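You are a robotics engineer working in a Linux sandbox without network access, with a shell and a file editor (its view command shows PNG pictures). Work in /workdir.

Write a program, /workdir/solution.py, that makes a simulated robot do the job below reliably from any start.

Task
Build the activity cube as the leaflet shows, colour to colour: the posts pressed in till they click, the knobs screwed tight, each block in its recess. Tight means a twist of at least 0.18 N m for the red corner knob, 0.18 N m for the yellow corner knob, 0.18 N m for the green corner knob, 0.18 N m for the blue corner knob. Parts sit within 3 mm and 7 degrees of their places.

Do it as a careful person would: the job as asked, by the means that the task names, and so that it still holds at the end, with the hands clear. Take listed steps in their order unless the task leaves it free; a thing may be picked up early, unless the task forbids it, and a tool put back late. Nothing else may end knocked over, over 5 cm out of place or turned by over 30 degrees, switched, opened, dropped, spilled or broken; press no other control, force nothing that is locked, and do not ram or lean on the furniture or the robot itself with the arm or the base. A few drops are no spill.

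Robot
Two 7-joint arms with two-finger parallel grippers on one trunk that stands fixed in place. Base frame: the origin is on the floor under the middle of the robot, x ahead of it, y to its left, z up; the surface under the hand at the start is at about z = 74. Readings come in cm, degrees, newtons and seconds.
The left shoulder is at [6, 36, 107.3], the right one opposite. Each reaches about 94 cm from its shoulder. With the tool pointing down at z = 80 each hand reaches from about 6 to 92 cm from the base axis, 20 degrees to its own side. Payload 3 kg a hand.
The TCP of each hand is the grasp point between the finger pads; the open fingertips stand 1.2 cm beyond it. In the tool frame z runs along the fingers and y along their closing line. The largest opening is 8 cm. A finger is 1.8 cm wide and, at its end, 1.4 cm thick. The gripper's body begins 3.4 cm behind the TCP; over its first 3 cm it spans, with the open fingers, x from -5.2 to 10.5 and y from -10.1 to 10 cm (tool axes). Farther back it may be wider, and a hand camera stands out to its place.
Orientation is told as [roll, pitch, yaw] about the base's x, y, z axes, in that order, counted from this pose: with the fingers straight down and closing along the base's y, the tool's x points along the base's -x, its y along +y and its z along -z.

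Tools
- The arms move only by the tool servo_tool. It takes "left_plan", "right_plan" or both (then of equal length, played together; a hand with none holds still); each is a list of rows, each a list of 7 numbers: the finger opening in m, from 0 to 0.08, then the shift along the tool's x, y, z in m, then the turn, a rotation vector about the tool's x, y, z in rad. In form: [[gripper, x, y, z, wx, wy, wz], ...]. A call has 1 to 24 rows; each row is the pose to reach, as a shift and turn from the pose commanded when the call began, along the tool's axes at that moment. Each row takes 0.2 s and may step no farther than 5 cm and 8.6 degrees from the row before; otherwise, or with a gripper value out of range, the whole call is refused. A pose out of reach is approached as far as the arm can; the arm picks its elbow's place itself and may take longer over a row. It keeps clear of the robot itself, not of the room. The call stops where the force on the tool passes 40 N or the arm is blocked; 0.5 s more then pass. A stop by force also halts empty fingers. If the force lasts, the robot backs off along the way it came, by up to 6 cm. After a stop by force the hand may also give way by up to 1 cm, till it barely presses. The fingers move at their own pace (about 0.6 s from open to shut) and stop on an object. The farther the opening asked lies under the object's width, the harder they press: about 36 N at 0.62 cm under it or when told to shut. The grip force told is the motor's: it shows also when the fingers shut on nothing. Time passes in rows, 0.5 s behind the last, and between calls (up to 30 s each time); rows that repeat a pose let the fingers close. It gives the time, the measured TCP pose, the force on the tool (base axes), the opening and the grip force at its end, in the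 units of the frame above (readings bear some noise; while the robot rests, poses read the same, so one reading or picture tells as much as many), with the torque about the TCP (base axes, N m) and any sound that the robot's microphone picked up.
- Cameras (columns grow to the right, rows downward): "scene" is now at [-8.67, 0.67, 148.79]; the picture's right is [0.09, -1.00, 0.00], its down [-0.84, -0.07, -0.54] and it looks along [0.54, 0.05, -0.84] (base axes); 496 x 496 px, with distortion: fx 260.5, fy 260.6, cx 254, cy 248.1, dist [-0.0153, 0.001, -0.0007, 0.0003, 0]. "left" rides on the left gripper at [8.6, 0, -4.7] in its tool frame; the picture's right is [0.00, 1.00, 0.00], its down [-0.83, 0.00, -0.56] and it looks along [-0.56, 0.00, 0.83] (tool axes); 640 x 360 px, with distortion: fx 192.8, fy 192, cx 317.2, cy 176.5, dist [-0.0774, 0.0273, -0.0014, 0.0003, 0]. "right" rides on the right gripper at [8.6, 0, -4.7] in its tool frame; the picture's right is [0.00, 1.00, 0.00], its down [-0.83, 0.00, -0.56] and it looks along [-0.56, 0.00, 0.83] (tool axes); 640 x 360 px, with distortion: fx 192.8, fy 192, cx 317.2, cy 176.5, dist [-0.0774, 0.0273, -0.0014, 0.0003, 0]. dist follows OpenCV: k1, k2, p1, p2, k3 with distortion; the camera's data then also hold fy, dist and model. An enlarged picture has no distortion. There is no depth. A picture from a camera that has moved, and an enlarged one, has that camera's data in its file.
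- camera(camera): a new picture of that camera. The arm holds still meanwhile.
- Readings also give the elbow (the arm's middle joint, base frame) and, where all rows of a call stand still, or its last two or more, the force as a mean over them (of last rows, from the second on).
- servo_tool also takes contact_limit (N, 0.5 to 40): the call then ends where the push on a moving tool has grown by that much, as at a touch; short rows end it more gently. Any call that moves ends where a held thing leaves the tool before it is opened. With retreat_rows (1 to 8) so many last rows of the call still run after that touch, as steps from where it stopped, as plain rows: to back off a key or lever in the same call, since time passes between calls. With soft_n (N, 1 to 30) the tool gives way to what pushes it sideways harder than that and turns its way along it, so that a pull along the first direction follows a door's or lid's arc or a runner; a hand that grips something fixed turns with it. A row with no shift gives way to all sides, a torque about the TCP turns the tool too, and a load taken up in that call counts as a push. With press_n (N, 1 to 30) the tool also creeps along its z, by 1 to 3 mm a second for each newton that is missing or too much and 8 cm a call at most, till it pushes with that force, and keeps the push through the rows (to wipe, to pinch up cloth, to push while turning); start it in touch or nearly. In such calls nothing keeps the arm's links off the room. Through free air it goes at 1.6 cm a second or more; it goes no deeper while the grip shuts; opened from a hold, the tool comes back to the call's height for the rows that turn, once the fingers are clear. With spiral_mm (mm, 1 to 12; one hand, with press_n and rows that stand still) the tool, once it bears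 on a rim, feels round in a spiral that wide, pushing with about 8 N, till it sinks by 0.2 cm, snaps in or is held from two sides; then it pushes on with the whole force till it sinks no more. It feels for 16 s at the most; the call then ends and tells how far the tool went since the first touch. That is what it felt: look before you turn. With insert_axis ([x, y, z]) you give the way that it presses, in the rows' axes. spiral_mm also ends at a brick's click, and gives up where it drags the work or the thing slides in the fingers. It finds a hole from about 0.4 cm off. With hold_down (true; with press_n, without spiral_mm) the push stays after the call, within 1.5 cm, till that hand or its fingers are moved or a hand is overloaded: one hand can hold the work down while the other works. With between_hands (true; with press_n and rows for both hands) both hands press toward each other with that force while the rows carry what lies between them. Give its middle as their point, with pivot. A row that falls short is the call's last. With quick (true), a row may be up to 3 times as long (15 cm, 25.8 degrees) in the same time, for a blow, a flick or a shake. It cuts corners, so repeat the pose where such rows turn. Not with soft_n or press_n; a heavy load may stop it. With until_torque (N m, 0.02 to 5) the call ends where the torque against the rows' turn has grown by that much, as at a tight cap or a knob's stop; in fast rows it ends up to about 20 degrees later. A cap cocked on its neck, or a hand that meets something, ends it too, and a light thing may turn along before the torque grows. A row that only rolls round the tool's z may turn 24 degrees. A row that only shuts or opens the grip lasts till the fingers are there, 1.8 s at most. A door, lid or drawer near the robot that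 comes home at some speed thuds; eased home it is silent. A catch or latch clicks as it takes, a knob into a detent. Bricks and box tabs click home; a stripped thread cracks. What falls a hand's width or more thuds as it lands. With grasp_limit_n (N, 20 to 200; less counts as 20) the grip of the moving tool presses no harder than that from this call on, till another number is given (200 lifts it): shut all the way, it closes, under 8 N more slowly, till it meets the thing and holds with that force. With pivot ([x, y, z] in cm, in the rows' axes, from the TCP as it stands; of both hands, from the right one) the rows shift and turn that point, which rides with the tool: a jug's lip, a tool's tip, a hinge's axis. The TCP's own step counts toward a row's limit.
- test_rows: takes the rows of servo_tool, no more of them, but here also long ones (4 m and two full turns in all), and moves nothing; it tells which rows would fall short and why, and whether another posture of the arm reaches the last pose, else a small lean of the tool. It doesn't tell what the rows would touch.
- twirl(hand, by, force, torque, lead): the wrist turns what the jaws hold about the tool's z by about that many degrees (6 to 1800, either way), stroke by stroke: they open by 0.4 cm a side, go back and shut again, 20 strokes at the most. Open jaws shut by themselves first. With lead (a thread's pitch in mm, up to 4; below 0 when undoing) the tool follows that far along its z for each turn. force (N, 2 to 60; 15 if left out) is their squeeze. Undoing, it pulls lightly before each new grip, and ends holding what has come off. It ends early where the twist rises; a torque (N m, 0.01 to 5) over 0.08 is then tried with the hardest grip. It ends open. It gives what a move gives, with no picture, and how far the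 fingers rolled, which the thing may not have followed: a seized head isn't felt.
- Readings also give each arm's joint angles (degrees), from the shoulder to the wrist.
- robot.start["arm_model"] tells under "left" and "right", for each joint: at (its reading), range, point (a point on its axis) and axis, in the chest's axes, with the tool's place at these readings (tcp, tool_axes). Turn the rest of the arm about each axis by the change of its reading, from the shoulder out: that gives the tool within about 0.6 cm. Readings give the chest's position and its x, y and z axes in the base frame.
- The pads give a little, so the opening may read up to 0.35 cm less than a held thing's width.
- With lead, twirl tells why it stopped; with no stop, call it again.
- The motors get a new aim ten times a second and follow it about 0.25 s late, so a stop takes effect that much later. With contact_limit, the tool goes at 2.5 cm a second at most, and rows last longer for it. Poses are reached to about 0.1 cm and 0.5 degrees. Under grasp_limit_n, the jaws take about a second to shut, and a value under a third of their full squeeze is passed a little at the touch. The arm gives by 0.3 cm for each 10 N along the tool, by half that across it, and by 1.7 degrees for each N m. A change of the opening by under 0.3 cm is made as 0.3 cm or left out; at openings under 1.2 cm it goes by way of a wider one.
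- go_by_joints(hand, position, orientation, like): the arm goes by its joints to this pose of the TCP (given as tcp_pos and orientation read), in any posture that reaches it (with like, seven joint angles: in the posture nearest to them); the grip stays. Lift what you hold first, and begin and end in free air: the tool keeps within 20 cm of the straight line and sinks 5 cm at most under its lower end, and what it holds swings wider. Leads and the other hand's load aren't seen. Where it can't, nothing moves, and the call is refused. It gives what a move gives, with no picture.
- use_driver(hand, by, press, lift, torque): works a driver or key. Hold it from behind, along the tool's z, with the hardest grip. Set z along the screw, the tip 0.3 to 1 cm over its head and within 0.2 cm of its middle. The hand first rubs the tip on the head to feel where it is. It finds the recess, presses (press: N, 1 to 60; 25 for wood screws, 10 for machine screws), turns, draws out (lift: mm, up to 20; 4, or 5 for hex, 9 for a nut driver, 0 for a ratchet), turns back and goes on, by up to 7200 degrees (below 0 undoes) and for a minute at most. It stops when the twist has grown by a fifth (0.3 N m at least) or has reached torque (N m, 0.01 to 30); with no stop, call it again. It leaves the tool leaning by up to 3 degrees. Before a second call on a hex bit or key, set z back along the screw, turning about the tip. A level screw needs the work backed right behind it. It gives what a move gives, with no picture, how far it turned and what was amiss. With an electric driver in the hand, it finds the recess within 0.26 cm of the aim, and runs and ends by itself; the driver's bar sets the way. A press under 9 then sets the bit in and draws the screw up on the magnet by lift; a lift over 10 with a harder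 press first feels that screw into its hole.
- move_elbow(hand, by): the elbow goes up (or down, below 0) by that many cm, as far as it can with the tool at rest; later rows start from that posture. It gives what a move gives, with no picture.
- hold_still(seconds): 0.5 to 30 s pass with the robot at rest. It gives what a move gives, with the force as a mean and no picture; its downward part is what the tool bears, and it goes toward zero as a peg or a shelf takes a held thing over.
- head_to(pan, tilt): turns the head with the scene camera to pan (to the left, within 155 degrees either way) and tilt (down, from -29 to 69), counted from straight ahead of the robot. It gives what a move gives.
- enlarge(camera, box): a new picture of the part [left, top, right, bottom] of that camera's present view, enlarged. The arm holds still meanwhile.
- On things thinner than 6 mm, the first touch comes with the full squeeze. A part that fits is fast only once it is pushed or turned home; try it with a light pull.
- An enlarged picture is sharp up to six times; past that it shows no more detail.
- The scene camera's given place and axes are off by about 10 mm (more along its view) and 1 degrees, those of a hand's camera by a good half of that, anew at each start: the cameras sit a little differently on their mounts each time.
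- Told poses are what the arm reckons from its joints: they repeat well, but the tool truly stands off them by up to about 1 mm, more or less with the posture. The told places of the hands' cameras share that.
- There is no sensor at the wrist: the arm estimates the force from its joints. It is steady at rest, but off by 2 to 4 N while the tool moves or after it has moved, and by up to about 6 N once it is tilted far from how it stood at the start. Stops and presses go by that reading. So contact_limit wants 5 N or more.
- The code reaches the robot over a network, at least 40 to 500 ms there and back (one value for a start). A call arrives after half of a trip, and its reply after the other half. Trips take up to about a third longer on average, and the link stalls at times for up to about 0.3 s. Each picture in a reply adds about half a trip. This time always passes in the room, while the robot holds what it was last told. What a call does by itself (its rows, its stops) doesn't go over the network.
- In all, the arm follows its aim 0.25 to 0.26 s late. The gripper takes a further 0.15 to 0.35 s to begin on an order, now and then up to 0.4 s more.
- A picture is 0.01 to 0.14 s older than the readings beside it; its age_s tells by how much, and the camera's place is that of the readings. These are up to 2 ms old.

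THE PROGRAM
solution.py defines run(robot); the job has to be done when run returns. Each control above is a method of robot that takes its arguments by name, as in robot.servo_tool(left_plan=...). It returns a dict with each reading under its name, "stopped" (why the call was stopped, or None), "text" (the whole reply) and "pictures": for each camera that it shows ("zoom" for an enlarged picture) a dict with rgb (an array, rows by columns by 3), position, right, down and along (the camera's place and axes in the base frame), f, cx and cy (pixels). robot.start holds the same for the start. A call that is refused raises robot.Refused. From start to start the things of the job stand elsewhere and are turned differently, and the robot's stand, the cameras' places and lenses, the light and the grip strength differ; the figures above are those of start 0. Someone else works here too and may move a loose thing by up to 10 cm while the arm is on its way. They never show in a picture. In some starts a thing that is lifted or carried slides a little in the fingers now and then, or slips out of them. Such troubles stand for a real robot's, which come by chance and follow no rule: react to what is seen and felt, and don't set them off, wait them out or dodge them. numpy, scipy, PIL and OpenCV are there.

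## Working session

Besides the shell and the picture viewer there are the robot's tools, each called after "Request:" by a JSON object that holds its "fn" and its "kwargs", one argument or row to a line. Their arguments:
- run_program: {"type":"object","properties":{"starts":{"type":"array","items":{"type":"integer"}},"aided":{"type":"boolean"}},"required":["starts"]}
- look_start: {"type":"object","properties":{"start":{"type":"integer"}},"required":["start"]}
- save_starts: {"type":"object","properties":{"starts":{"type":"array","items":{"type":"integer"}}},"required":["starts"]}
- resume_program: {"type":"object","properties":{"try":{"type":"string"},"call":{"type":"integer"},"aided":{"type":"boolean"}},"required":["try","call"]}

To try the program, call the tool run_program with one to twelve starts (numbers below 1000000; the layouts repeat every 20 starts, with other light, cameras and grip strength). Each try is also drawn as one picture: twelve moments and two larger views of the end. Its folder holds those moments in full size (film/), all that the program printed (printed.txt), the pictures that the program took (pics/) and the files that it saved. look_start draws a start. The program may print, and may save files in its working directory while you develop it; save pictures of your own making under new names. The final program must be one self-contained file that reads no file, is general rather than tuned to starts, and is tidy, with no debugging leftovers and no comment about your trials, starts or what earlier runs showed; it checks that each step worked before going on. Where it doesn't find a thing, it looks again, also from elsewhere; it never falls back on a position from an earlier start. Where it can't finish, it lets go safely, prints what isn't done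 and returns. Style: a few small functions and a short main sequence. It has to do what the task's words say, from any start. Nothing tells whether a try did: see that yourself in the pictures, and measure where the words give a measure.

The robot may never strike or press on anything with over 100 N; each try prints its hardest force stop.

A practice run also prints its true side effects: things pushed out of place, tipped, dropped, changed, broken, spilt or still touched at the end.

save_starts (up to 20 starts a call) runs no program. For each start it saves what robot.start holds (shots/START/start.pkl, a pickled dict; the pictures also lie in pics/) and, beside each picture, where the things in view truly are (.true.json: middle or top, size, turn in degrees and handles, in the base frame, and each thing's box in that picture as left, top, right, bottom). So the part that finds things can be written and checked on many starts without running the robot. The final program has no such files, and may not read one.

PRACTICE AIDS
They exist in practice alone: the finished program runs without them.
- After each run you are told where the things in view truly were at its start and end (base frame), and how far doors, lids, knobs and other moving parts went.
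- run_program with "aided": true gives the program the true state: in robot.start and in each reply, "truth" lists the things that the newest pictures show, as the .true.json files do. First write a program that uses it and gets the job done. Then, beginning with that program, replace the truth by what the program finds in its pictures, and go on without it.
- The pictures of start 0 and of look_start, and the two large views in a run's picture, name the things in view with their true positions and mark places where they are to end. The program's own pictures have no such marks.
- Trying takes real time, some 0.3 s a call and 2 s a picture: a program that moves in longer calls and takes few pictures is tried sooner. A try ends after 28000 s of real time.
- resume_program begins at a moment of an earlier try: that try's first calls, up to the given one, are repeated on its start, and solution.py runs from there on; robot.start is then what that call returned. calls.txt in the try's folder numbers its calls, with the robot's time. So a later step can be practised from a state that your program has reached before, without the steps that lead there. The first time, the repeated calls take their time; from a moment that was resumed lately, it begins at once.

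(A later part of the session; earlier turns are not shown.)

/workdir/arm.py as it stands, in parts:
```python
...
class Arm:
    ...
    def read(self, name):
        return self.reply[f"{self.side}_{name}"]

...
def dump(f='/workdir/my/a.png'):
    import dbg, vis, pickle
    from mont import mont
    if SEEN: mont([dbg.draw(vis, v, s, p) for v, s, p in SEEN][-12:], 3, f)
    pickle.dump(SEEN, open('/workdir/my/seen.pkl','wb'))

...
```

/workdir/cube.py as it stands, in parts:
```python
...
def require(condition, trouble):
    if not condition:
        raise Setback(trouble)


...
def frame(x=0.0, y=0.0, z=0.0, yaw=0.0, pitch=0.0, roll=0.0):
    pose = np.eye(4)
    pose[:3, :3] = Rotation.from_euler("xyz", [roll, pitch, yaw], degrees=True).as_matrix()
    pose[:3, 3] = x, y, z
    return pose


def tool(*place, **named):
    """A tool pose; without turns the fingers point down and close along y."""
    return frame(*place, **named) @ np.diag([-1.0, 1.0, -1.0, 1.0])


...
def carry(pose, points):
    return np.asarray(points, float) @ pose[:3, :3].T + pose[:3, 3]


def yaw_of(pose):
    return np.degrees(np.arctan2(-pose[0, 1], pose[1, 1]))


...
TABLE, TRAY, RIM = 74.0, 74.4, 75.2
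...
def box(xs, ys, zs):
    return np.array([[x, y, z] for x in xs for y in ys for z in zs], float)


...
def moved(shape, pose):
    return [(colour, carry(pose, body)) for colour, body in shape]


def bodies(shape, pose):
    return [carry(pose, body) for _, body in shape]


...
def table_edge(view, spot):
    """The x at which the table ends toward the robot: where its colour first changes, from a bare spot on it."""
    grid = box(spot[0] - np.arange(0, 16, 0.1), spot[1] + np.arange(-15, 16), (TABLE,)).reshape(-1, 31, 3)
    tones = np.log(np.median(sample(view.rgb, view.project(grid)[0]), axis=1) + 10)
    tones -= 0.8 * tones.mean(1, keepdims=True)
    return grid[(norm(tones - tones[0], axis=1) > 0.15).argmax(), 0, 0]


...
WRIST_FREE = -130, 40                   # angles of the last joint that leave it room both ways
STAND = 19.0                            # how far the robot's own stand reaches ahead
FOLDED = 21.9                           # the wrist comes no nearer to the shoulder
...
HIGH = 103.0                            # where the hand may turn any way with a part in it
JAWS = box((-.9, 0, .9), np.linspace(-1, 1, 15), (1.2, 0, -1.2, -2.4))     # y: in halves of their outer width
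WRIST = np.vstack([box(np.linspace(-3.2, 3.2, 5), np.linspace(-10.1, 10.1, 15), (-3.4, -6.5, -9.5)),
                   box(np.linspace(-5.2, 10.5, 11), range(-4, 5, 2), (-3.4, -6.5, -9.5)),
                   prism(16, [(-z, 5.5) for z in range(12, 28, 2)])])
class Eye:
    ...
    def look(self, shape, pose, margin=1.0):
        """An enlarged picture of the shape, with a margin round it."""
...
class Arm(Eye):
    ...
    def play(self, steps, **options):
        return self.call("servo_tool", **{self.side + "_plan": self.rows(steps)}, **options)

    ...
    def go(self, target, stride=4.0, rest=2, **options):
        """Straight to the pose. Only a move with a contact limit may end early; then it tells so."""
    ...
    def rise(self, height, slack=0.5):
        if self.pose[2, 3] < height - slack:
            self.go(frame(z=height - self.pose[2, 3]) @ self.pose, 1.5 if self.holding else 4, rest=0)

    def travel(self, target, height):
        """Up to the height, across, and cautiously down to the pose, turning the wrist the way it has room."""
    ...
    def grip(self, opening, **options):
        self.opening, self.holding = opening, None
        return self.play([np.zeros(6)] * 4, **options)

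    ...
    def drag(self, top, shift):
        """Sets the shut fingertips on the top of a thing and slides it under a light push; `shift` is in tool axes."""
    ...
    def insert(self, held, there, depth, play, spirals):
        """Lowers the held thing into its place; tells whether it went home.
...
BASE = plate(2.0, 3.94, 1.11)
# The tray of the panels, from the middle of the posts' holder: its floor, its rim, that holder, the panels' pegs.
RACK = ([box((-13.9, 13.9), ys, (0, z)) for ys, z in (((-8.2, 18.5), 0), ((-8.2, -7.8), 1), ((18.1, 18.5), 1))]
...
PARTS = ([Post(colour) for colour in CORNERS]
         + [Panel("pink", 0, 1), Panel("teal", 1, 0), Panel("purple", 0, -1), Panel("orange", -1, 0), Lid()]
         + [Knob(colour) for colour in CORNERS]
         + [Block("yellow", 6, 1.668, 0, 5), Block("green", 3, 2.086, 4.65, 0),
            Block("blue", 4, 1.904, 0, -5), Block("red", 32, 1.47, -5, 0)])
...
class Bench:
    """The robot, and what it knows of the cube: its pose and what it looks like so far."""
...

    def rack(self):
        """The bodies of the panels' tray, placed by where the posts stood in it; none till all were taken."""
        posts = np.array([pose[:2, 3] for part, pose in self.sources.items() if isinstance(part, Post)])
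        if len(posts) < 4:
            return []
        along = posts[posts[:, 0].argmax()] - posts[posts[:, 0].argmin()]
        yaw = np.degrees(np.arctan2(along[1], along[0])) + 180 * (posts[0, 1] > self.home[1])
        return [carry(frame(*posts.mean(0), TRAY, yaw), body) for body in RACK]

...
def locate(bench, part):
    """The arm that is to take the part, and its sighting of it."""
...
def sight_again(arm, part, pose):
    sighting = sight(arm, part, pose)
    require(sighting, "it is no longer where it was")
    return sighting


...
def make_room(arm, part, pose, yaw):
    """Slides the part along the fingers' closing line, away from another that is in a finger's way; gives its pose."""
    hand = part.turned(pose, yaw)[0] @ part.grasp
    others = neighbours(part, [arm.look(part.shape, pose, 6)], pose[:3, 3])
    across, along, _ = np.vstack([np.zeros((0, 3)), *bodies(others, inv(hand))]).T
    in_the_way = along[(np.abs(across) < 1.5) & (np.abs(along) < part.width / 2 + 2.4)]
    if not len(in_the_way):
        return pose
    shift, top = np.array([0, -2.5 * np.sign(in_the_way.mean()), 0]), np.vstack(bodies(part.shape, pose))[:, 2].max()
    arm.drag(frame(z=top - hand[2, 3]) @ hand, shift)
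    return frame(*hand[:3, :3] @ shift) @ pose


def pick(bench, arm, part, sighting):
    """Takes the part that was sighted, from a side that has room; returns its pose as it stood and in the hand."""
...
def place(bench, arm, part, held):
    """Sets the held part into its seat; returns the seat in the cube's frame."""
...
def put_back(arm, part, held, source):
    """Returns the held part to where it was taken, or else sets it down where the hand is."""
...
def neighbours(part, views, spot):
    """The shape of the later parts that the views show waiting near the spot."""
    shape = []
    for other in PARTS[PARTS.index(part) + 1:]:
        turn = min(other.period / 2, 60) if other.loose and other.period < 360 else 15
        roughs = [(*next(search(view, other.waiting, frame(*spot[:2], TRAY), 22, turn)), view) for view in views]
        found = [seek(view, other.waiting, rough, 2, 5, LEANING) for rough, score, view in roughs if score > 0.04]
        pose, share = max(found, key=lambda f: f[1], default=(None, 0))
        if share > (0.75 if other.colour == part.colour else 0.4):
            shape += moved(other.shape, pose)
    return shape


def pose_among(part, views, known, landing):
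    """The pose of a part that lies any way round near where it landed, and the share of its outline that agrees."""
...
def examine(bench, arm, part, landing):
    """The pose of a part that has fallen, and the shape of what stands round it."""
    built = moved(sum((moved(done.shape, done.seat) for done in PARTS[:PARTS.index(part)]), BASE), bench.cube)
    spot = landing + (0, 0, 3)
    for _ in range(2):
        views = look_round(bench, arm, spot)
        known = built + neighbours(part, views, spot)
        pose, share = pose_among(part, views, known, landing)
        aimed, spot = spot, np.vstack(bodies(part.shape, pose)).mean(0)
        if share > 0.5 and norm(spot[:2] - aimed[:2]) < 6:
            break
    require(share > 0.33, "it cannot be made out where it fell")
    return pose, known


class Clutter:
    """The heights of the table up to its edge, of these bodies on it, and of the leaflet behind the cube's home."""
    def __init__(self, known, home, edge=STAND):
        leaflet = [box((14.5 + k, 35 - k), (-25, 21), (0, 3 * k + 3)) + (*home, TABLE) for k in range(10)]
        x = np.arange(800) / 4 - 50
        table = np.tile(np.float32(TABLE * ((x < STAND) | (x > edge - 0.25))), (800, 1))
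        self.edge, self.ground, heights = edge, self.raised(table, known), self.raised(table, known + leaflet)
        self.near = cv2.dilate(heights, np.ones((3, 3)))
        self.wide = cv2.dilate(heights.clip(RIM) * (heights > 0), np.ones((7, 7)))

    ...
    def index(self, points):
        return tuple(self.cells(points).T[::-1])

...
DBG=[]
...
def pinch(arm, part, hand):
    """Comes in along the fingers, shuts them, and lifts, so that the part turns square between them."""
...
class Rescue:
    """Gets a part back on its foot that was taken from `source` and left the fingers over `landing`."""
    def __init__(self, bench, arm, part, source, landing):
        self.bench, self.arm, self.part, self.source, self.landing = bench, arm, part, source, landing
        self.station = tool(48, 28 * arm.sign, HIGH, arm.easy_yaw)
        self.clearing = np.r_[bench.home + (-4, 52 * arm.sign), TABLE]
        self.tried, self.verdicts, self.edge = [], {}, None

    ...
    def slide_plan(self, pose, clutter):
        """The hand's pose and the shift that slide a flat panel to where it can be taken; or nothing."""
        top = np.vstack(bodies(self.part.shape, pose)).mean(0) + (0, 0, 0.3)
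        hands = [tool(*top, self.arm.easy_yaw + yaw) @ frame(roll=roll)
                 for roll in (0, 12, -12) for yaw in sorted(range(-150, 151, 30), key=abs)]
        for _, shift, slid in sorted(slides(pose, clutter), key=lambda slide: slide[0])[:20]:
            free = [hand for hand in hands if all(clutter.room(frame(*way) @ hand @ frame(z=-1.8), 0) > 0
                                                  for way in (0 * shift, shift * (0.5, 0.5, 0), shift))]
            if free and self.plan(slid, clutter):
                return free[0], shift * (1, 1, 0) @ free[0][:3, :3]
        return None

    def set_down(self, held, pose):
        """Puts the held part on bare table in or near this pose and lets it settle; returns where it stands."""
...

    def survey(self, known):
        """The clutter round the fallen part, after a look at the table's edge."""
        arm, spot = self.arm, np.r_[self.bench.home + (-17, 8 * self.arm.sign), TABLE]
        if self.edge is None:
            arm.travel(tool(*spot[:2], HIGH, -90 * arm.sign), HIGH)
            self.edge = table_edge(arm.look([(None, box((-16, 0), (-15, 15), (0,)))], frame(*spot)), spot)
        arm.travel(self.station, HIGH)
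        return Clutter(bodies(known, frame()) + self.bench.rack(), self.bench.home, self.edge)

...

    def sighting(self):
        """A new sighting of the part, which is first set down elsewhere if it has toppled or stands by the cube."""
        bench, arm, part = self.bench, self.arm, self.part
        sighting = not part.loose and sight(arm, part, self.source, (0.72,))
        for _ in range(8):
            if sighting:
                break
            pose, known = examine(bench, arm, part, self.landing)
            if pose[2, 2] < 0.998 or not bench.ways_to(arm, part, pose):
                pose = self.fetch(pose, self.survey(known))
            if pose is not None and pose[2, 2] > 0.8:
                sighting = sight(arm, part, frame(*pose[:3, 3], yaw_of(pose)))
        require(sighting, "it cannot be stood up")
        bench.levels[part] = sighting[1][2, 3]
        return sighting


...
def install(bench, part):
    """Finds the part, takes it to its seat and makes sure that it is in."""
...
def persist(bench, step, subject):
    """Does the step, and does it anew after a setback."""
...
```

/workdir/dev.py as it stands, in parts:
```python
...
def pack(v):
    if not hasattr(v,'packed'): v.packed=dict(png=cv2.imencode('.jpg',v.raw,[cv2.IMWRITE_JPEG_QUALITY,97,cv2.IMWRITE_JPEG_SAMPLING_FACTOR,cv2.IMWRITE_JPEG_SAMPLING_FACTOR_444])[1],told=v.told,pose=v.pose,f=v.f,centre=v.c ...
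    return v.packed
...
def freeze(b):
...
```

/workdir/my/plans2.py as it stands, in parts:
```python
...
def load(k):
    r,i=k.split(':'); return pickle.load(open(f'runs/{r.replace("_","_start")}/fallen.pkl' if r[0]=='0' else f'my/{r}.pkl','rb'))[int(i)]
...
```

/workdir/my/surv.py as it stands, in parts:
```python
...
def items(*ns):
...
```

```bash
cd /workdir && python - <<'EOF'
s=open('cube.py').read()
s=s.replace("STAND = 19.0 ","STAND = 17.5 ")
import re
s=re.sub(r" *DBG and print.*\n","",s).replace("DBG=[]\n","")
s=s.replace('''    others = neighbours(part, [arm.look(part.shape, pose, 6)], pose[:3, 3])
''','''    others = shape_of(neighbours(part, [arm.look(part.shape, pose, 6)], pose[:3, 3]))
''')
s=s.replace('''def bodies(shape, pose):''','''def shape_of(poses):
    """The shape of several parts together, each at its pose."""
    return [body for part, pose in poses.items() for body in moved(part.shape, pose)]


def bodies(shape, pose):''')
s=s.replace('''    """The shape of the later parts that the views show waiting near the spot."""
    shape = []
''','''    """The poses of the later parts that the views show waiting near the spot."""
    poses = {}
''').replace('''            shape += moved(other.shape, pose)
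    return shape
''','''            poses[other] = pose
    return poses
''')
s=s.replace('''    """The pose of a part that has fallen, and the shape of what stands round it."""
    built = moved(sum((moved(done.shape, done.seat) for done in PARTS[:PARTS.index(part)]), BASE), bench.cube)
    spot = landing + (0, 0, 3)
''','''    """The pose of a part that has fallen, and those of the parts that wait round it."""
    spot = landing + (0, 0, 3)
''').replace('''        known = built + neighbours(part, views, spot)
        pose, share = pose_among(part, views, known, landing)
''','''        others = neighbours(part, views, spot)
        pose, share = pose_among(part, views, bench.built_before(part) + shape_of(others), landing)
''').replace('''    return pose, known
''','''    return pose, others
''')
s=s.replace('''    def rack(self):''','''    def built_before(self, part):
        return moved(BASE + shape_of({done: done.seat for done in PARTS[:PARTS.index(part)]}), self.cube)

    def rack(self):''')
a=s.index("    def survey(self, known):"); b=s.index("    def sighting(self):")
s=s[:a]+'''    def survey(self, others):
        """The clutter round the fallen part, after a look at the table's edge."""
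        bench, arm, spot = self.bench, self.arm, np.r_[self.bench.home + (-17, 8 * self.arm.sign), TABLE]
        if self.edge is None:
            arm.travel(tool(*spot[:2], HIGH, -90 * arm.sign), HIGH)
            self.edge = table_edge(arm.look([(None, box((-16, 0), (-15, 15), (0,)))], frame(*spot)), spot)
        arm.travel(self.station, HIGH)
        known = bodies(bench.built_before(self.part) + shape_of(others), frame()) + bench.rack()
        return Clutter(known, bench.home, self.edge)

    def clear_way(self, pose, others):
        """Moves the nearest waiting panel to an emptied slot that is farther from the fallen part."""
        def away(place):
            return norm(place[:2, 3] - pose[:2, 3])

        panel = min((other for other in others if isinstance(other, Panel)), key=lambda p: away(others[p]), default=None)
        slot = max((at for done, at in self.bench.sources.items() if isinstance(done, Panel)), key=away, default=pose)
        require(panel and away(slot) > away(others[panel]) + 3, "the hand finds no way to it")
        source, held = pick(self.bench, self.arm, panel, sight_again(self.arm, panel, others[panel]))
        put_back(self.arm, panel, held, source @ frame(PITCH * round((inv(source) @ slot)[0, 3] / PITCH)))

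    def fetch(self, pose, others):
        """One try to get the fallen part to the clearing; gives its pose there, or nothing."""
        arm, clutter = self.arm, self.survey(others)
        plan = self.plan(pose, clutter)
        slide = not plan and isinstance(self.part, Panel) and abs(pose[2, 0]) > 0.88 and self.slide_plan(pose, clutter)
        if not plan and not slide:
            return self.clear_way(pose, others)
        try:
            if slide:
                return arm.drag(*slide)
            hand, arm.opening, held, rest = plan
            self.tried.append(hand)
            pinch(arm, self.part, hand)
            return self.set_down(held, rest)
        except Setback as trouble:
            print("Setback:", trouble)
            arm.grip(min(8.0, arm.width + 1.4))

'''+s[b:]
s=s.replace('''            pose, known = examine(bench, arm, part, self.landing)
''','''            pose, others = examine(bench, arm, part, self.landing)
''').replace("pose = self.fetch(pose, self.survey(known))","pose = self.fetch(pose, others)")
s=s.replace('''# The tray of the panels''','''PITCH = 6.2     # from one panel to the next in their rack
# The tray of the panels''')
open('cube.py','w').write(s)
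EOF
sed -i "/C.DBG/d" my/plans2.py
cat > my/t_teal.py <<'EOF'
import sys; sys.path.insert(0,'/workdir/my')
from plans2 import *
for k in ('055_4:0','055_6:2'):
  e=load(k); p=PARTS[5]; b=Bench.__new__(Bench); b.home=e['home']; o=e['rack'][5].mean(0)*(1,1,0)
  class A:
    sign=-1; easy_yaw=50; reaches=staticmethod(lambda w:True)
  R=Rescue(b,A,p,None,None)
  for dx in (-6.2,-50):
    known=[x+(dx,0,0) if x[:,2].max()>82 and norm(x.mean(0)[:2]-o[:2]-(4,10))<7.5 and x.mean(0)[0]>o[0] else x for _,x in e['known']]
    clutter=Clutter(known+e['rack'],b.home,o[0]-23.7); pose=e['pose']; r=R.plan(pose,clutter)
    if not r: print(dx,None); continue
    h,op,held,rest=r; ask=np.degrees(np.arccos(min(1,abs((pose@inv(held))[:3,1]@h[:3,1]))))
    print(dx,f'| askew {ask:.0f} z',h[:3,2],'y',h[:3,1],'hold',inv(held)[:3,3],inv(held)[:3,2],'tip',rest[2,2].round(1))
EOF
python my/t_teal.py;  python my/plans2.py 037_1:1 055_1:1
```

```text
-6.2 None
-50 | askew 40 z [ 0.5  0.  -0.9] y [0.9 0.  0.5] hold [-0.  -1.6  0.8] [-0. -0.  1.] tip 0.0
-6.2 | askew 50 z [ 0.3  0.2 -0.9] y [-0.9 -0.2 -0.3] hold [0.  1.6 1.4] [0. 0. 1.] tip 0.0
-50 | askew 52 z [ 0.3 -0.1 -1. ] y [-0.8  0.5 -0.3] hold [-0.  -4.7  1.4] [0.  0.5 0.9] tip 0.0
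037_1:1 purple panel mid [-14.5  13.   75.4] z 74.0 76.8 slope 15
      NO WAY plans 12 cpu 26
055_1:1 orange panel mid [10.4 20.  75.3] z 74.0 76.6 slope 14
      NO WAY plans 1 cpu 2
```

```bash
cd /workdir && python - <<'EOF'
s=open('cube.py').read()
s=s.replace("self.wide = cv2.dilate(heights.clip(RIM) * (heights > 0), np.ones((7, 7)))","self.wide = cv2.dilate(np.maximum(heights, np.float32(RIM) * (x > edge + 6)), np.ones((7, 7)))")
open('cube.py','w').write(s)
EOF
cat > my/t_teal.py <<'EOF'
import sys; sys.path.insert(0,'/workdir/my')
from plans2 import *
e=load('055_4:0'); o=e['rack'][5].mean(0)*(1,1,0)
e['known']=[(c,x+(-6.2,0,0) if x[:,2].max()>82 and norm(x.mean(0)[:2]-o[:2]-(4,10))<7.5 and x.mean(0)[0]>o[0] else x) for c,x in e['known']]
plan(e)
EOF
python my/t_teal.py;  python my/plans2.py 037_1:1
```

```text
 teal panel mid [13.3 10.6 76. ] z 74.0 78.0 slope 23
      NO WAY plans 1 cpu 3
037_1:1 purple panel mid [-14.5  13.   75.4] z 74.0 76.8 slope 15
      NO WAY plans 12 cpu 27
```

```bash
cd /workdir && python - <<'EOF'
s=open('cube.py').read()
s=s.replace('''        hands = [tool(*top, self.arm.easy_yaw + yaw) @ frame(roll=roll)
                 for roll in (0, 12, -12) for yaw in sorted(range(-150, 151, 30), key=abs)]
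''','''        hands = [frame(*top, 0, *lean) @ tool(yaw=self.arm.easy_yaw + yaw)
                 for lean in ((0, 0), (-15, 0), (15, 0), (0, 15)) for yaw in sorted(range(-140, 141, 20), key=abs)]
''')
open('cube.py','w').write(s)
EOF
python my/t_teal.py; cat > my/t_edge.py <<'EOF'
import sys; sys.path.insert(0,'/workdir/my')
from plans2 import *
p=PARTS[6]; b=Bench.__new__(Bench)
class A:
    sign=-1; easy_yaw=50; reaches=staticmethod(lambda w:True)
for edge in (28,30,32,34,38):
  b.home=np.array([edge+24.7,3]); R=Rescue(b,A,p,None,None); cl=Clutter([],b.home,edge)
  for yaw in (0,22,45,90):
    pose=frame(edge+1.3,-20,74.28,yaw)@frame(pitch=90)@frame(z=-4.2); r=R.plan(pose,cl)
    if not r: print(edge,yaw,None); continue
    h,op,held,rest=r; ask=np.degrees(np.arccos(min(1,abs((pose@inv(held))[:3,1]@h[:3,1]))))
    print(edge,yaw,f'| askew {ask:.0f} at',h[:3,3],'z',h[:3,2],'y',h[:3,1],'hold',inv(held)[:3,3],inv(held)[:3,2],'tip',rest[2,2].round(1))
EOF
python my/t_edge.py
```

```text
 teal panel mid [13.3 10.6 76. ] z 74.0 78.0 slope 23
      NO WAY plans 1 cpu 3
28 0 | askew 50 at [ 26.5 -24.8  74.5] z [ 0.2  0.6 -0.8] y [0.3 0.7 0.6] hold [-0.  -4.7  1.4] [0.  0.9 0.3] tip 0.0
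28 22 | askew 50 at [ 26.2 -16.2  74.6] z [ 0.2 -0.6 -0.8] y [-0.3  0.7 -0.6] hold [0.  4.7 2.8] [-0. -1. -0.] tip 0.0
28 45 | askew 52 at [ 26.  -16.6  74.5] z [ 0.4 -0.5 -0.8] y [ 0.1 -0.8  0.6] hold [0.  4.7 4.2] [-0.  -0.9 -0.3] tip 0.0
28 90 | askew 50 at [ 26.  -17.1  74.5] z [ 0.2 -0.6 -0.8] y [-0.3  0.7 -0.6] hold [0.  3.3 7. ] [-0.  -0.3 -0.9] tip 1.0
30 0 | askew 50 at [ 28.2 -14.8  74.6] z [ 0.3 -0.6 -0.8] y [ 0.4 -0.7  0.6] hold [0.  5.2 1.1] [-0.  -0.9  0.5] tip 0.0
30 22 | askew 50 at [ 28.2 -16.2  74.6] z [ 0.3 -0.5 -0.8] y [ 0.4 -0.6  0.6] hold [0.  4.7 2.8] [-0.  -1.   0.2] tip 0.0
30 45 | askew 52 at [ 28.  -16.7  74.6] z [ 0.5 -0.5 -0.8] y [ 0.2 -0.8  0.6] hold [0.  4.7 4.2] [-0.  -1.  -0.2] tip 0.0
30 90 | askew 52 at [ 28.  -17.3  74.6] z [ 0.4 -0.5 -0.8] y [ 0.2 -0.8  0.6] hold [0.  3.3 7. ] [-0.  -0.5 -0.9] tip 1.0
32 0 | askew 50 at [ 30.2 -14.9  74.6] z [ 0.4 -0.5 -0.8] y [-0.5  0.6 -0.6] hold [0.  5.2 1. ] [-0.  -0.8  0.6] tip 0.0
32 22 | askew 50 at [ 30.2 -16.1  74.5] z [ 0.4 -0.5 -0.8] y [-0.5  0.6 -0.6] hold [0.  4.7 2.8] [-0.  -0.9  0.3] tip 0.0
32 45 | askew 50 at [ 30.  -16.7  74.6] z [ 0.4 -0.5 -0.8] y [-0.4  0.6 -0.6] hold [0.  4.7 4.2] [-0.  -1.  -0.2] tip 0.0
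32 90 | askew 50 at [ 29.8 -17.   74.3] z [ 0.4 -0.5 -0.8] y [-0.5  0.6 -0.6] hold [0.  3.3 7. ] [-0.  -0.6 -0.8] tip 1.0
34 0 | askew 50 at [ 31.9 -23.8  74.4] z [ 0.5  0.4 -0.8] y [0.6 0.5 0.6] hold [-0.  -3.7  0.9] [0.  0.6 0.8] tip 0.0
34 22 | askew 52 at [ 30.9 -16.7  74.5] z [ 0.4 -0.6 -0.8] y [-0.7  0.4 -0.6] hold [0.  4.7 1.4] [-0.  -0.9  0.3] tip 0.0
34 45 | askew 50 at [ 32.  -16.7  74.6] z [ 0.5 -0.4 -0.8] y [-0.6  0.4 -0.6] hold [0.  4.7 4.2] [-0.  -1.   0.2] tip 0.0
34 90 | askew 52 at [ 31.7 -17.   74.3] z [ 0.3 -0.6 -0.8] y [-0.7  0.4 -0.6] hold [0.  3.3 7. ] [-0.  -0.6 -0.8] tip 1.0
38 0 | askew 50 at [ 36.5 -15.3  74.5] z [ 0.8 -0.1 -0.6] y [ 0.4 -0.6  0.6] hold [0.  4.7 1.4] [-0.  -0.3  0.9] tip 0.0
38 22 | askew 50 at [ 34.9 -16.6  74.5] z [ 0.6 -0.3 -0.8] y [ 0.7 -0.4  0.6] hold [0.  4.7 1.4] [-0.  -0.8  0.6] tip 0.0
38 45 | askew 50 at [ 34.  -18.7  74.5] z [ 0.4 -0.7 -0.6] y [-0.8  0.1 -0.6] hold [0.  4.7 1.4] [-0. -1. -0.] tip 0.0
38 90 | askew 50 at [ 34.5 -17.2  74.5] z [ 0.6 -0.2 -0.8] y [ 0.7 -0.3  0.6] hold [0.  4.7 7. ] [-0.  -0.9 -0.3] tip 1.0
```

```bash
cd /workdir && cat >> my/t_teal.py <<'EOF'
p=PARTS[5]; pose=e['pose']; cl=Clutter(bodies(e['known'],frame())+e['rack'],e['home'],o[0]-23.7)
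top=np.vstack(bodies(p.shape,pose)).mean(0)+(0,0,.3); print(top-o,[ (x.mean(0)-o).round(1).tolist() for c,x in e['known'] if x[:,2].max()>82 and c is None])
for lean in (0,-15,15):
  for yaw in (-30,-10,10,30,170,190):
    h=frame(*top,0,lean)@tool(yaw=yaw)@frame(z=-1.8); w=carry(h,WRIST); d=w[:,2]-cl.wide[cl.index(w)]; j=carry(h,JAWS*(1,1.4,1)); dj=j[:,2]-cl.near[cl.index(j)]
    print(lean,yaw,d.min().round(1),w[d.argmin()]-o,dj.min().round(1),j[dj.argmin()]-o)
EOF
python my/t_teal.py
```

```text
 teal panel mid [13.3 10.6 76. ] z 74.0 78.0 slope 23
      NO WAY plans 1 cpu 3
[13.8 10.6 76. ] [[8.7, 39.1, 85.7], [8.6, 25.5, 85.7], [-5.0, 25.5, 85.7], [-4.9, 39.1, 85.7], [1.9, 39.1, 80.2], [-9.4, 10.4, 78.6], [-3.2, 10.5, 78.6]]
0 -30 -13.8 [21.7 17.7 81.2] 1.2 [13.9  8.9 76.6]
0 -10 -7.8 [19.3 11.7 81.2] 1.2 [13.6  9.2 76.6]
0 10 -7.8 [19.6  7.5 81.2] 1.2 [14.1  9.2 76.6]
0 30 -10.8 [20.3  9.7 81.2] 1.2 [14.2 11.7 76.6]
0 170 -22.8 [24.9 12.7 81.2] 1.2 [13.2 12.1 76.6]
0 190 -22.8 [24.5 10.4 81.2] 1.2 [13.  10.  76.6]
-15 -30 -6.1 [19.3 16.5 82.9] 1.0 [13.   9.4 76.4]
-15 -10 -0.6 [17.4  9.7 82.4] 1.0 [13.  11.9 76.4]
-15 10 -0.6 [17.4 11.5 82.4] 1.0 [13.   9.2 76.4]
-15 30 -3.3 [18.8  9.7 82.7] 1.0 [13.  11.8 76.4]
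-15 170 -14.3 [22.5  8.8 83.7] 1.0 [13.  11.9 76.4]
-15 190 -14.3 [22.5 12.4 83.7] 1.0 [13.   9.2 76.4]
15 -30 -19.1 [24.3 17.7 84.9] 1.2 [14.2 10.9 76.6]
15 -10 -12.5 [22.4 13.6 85.5] 1.2 [14.2 12.  76.6]
15 10 -12.5 [22.4  7.5 85.5] 1.2 [14.2  9.2 76.6]
15 30 -15.6 [22.3  9.7 82.4] 1.2 [14.2 10.2 76.6]
15 170 -25.8 [25.8 12.7 78.2] 1.2 [14.2 12.  76.6]
15 190 -25.8 [25.8  8.5 78.2] 1.2 [14.2  9.2 76.6]
```

```bash
cd /workdir && python - <<'EOF'
s=open('cube.py').read()
s=s.replace("for lean in ((0, 0), (-15, 0), (15, 0), (0, 15)) for yaw","for lean in ((0, 0), (-20, 0), (20, 0), (0, 20)) for yaw")
s=s.replace("top = np.vstack(bodies(self.part.shape, pose)).mean(0) + (0, 0, 0.3)","top = bodies(self.part.shape, pose)[-1].mean(0) + (0, 0, 0.3)")
open('cube.py','w').write(s)
EOF
python my/t_teal.py | head -4
```

```text
 teal panel mid [13.3 10.6 76. ] z 74.0 78.0 slope 23
      mid [12.7  9.2 76.2] z 74.3 78.1 slope 22 | askew 50 z [ 0.3  0.2 -0.9] y [-0.9 -0.3 -0.3] hold [0.  4.9 0.8] [-0.  -0.3  0.9] tip 0.0
      drag [-0.6 -1.4 -0. ] yaw 28 [ 0.3  0.  -0.9] plans 3 cpu 8
[13.8 10.6 76. ] [[8.7, 39.1, 85.7], [8.6, 25.5, 85.7], [-5.0, 25.5, 85.7], [-4.9, 39.1, 85.7], [1.9, 39.1, 80.2], [-9.4, 10.4, 78.6], [-3.2, 10.5, 78.6]]
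```

```bash
cd /workdir && python - <<'EOF'
s=open('cube.py').read()
a=s.index("    def clear_way("); b=s.index("    def fetch(")
s=s[:a]+'''    def clear_way(self, pose, others):
        """Stands the waiting panel that is nearest to the fallen part on the bare table in front of the rack."""
        gaps = {other: norm(at[:2, 3] - pose[:2, 3]) for other, at in others.items() if isinstance(other, Panel)}
        panel = min(gaps, key=gaps.get, default=None)
        require(panel and gaps[panel] < 12 and self.bench.rack() and not self.cleared, "the hand finds no way to it")
        source, held = pick(self.bench, self.arm, panel, sight_again(self.arm, panel, others[panel]))
        self.cleared, self.bench.levels[panel] = True, TABLE
        put_back(self.arm, panel, held, frame(self.edge + 4.5, source[1, 3], TABLE, yaw_of(source)))

'''+s[b:]
s=s.replace("self.tried, self.verdicts, self.edge = [], {}, None","self.tried, self.verdicts, self.edge, self.cleared = [], {}, None, False")
s=s.replace("PITCH = 6.2     # from one panel to the next in their rack\n","")
open('cube.py','w').write(s)
EOF
cat > drop6.py <<'EOF'
"""lay panels flat on purpose, let the program recover them"""
import sys,pickle,traceback; sys.path.insert(0,'/workdir')
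import numpy as np, cube as C, dev
from cube import *
OUT=[];STATES=[];O=[np.zeros(3)];B=[None]
def say(p,pose):
    c=bodies(p.shape,pose)[-1]; r=B[0].rack(); o=r[5].mean(0)*(1,1,0) if r else 0
    return f"{(c.mean(0)-o).round(1)} sl {np.degrees(np.arccos(min(1,abs(pose[2,0])))):.0f}"
def watch():
    ex,pl,pa,sp,te,cw=C.examine,Rescue.plan,C.pose_among,Rescue.slide_plan,C.table_edge,Rescue.clear_way
    def pose_among(p,views,known,landing):
        OUT[-1].update(views=[dev.pack(v) for v in views],known=known)
        r=pa(p,views,known,landing); OUT[-1].update(pose=r[0],share=r[1]); return r
    def examine(b,a,p,landing):
        e=dict(part=p.name,landing=landing.copy(),home=b.home,side=a.side,cube=b.cube,source=None,rack=b.rack(),call=dev.N[0],bench=dev.freeze(b)); OUT.append(e)
        pose,others=ex(b,a,p,landing); e['others']={q.name:v for q,v in others.items()}
        dev.log('=  examined',say(p,pose),'share',round(e['share'],2),'entry',len(OUT)-1,'call',e['call'],{q.name:v[:2,3] for q,v in others.items()})
        print('  #%d'%(len(OUT)-1),say(p,pose),round(e['share'],1))
        return pose,others
    def plan(self,pose,known):
        r=pl(self,pose,known)
        if r and sys._getframe(1).f_code.co_name=='fetch':
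            hand,op,held,rest=r; put=rest@inv(held); ask=np.degrees(np.arccos(min(1,abs((pose@inv(held))[:3,1]@hand[:3,1])))).round()
            OUT[-1].update(hand=hand,op=op); print('   askew',ask)
            dev.log('=  plan askew',ask,'hand',hand[:3,3],'z',hand[:3,2],'y',hand[:3,1],'op',round(op,1),'hold',inv(held)[:3,3],inv(held)[:3,2],'| put',put[:3,3],'z',put[:3,2],'tip',rest[2,2].round(2),'call',dev.N[0])
        return r
    def slide_plan(self,pose,cl):
        r=sp(self,pose,cl)
        if r: print('   slide',(r[0][:3,:3]@r[1])[:2].round(1)); dev.log('=  slide',r[0][:3,:3]@r[1],'call',dev.N[0])
        return r
    def table_edge(v,spot):
        r=te(v,spot); k=B[0].rack(); OUT[-1]['edge']=dev.pack(v),spot,r; dev.log('=  edge',round(r,1),k and round(r-k[5].mean(0)[0],1)); return r
    def clear_way(self,*a): r=cw(self,*a); print('   cleared'); return r
    C.examine,Rescue.plan,C.pose_among,Rescue.slide_plan,C.table_edge,Rescue.clear_way=examine,plan,pose_among,slide_plan,table_edge,clear_way
def trial(b,p,rng,way):
    arm,s=C.locate(b,p)
    source,held=C.pick(b,arm,p,s)
    try:
        arm.rise(arm.pose[2,3]+4.5)
        foot=np.r_[source[:2,3]+(way*rng.uniform(.4,.9),rng.normal(0,.7)),77.15+rng.uniform(.1,1)]
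        arm.go(frame(*foot,rng.normal(0,4),way*10)@frame(yaw=yaw_of(source))@inv(held))
    except Slip: print('   (slip)')
    landing=np.r_[(arm.pose@held)[:2,3],TRAY]
    arm.grip(4); arm.play([np.zeros(6)]*3); arm.rise(92)
    dev.log('=  dropped',p.name,'call',dev.N[0])
    Rescue(b,arm,p,source,landing).sighting()
def main(robot):
    watch(); b=B[0]=Bench(robot)
    persist(b,b.calibrate,b.right); persist(b,b.calibrate,b.left); persist(b,b.draw_near,b.left)
    rng=np.random.default_rng(int(abs(robot.start['right_tcp_pos'][0]*1000+robot.start['left_tcp_pos'][1]*77))+SALT)
    plan=PLANS[rng.integers(len(PLANS))]
    try:
        for i,p in enumerate(C.PARTS[:8]):
            if i in plan and b.levels[p]==TRAY: print(p.name,plan[i]); trial(b,p,rng,plan[i])
            persist(b,lambda q:C.install(b,q),p)
            if i in plan: print('  installed')
    except Setback as x: print('END',p.name,str(x)[:60])
    except Exception: print(traceback.format_exc()[-400:])
    finally: pickle.dump(OUT,open('fallen.pkl','wb'))
PLANS=[{5:1,6:-1},{5:1,6:1},{6:-1,7:1},{6:1,7:-1},{7:1},{7:-1}]; SALT=1
def run(robot): dev.run(robot,main)
EOF
cp cube.py my/cube_v9c.py
printf "import sys; sys.path.insert(0,'/workdir')\nfrom drop6 import run\n" > solution.py
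python -c "import drop6"; python my/unused.py cube.py | grep -v "unused arg"
```

```text
unused def run
unused attr stand 720
unused attr stand 721
```

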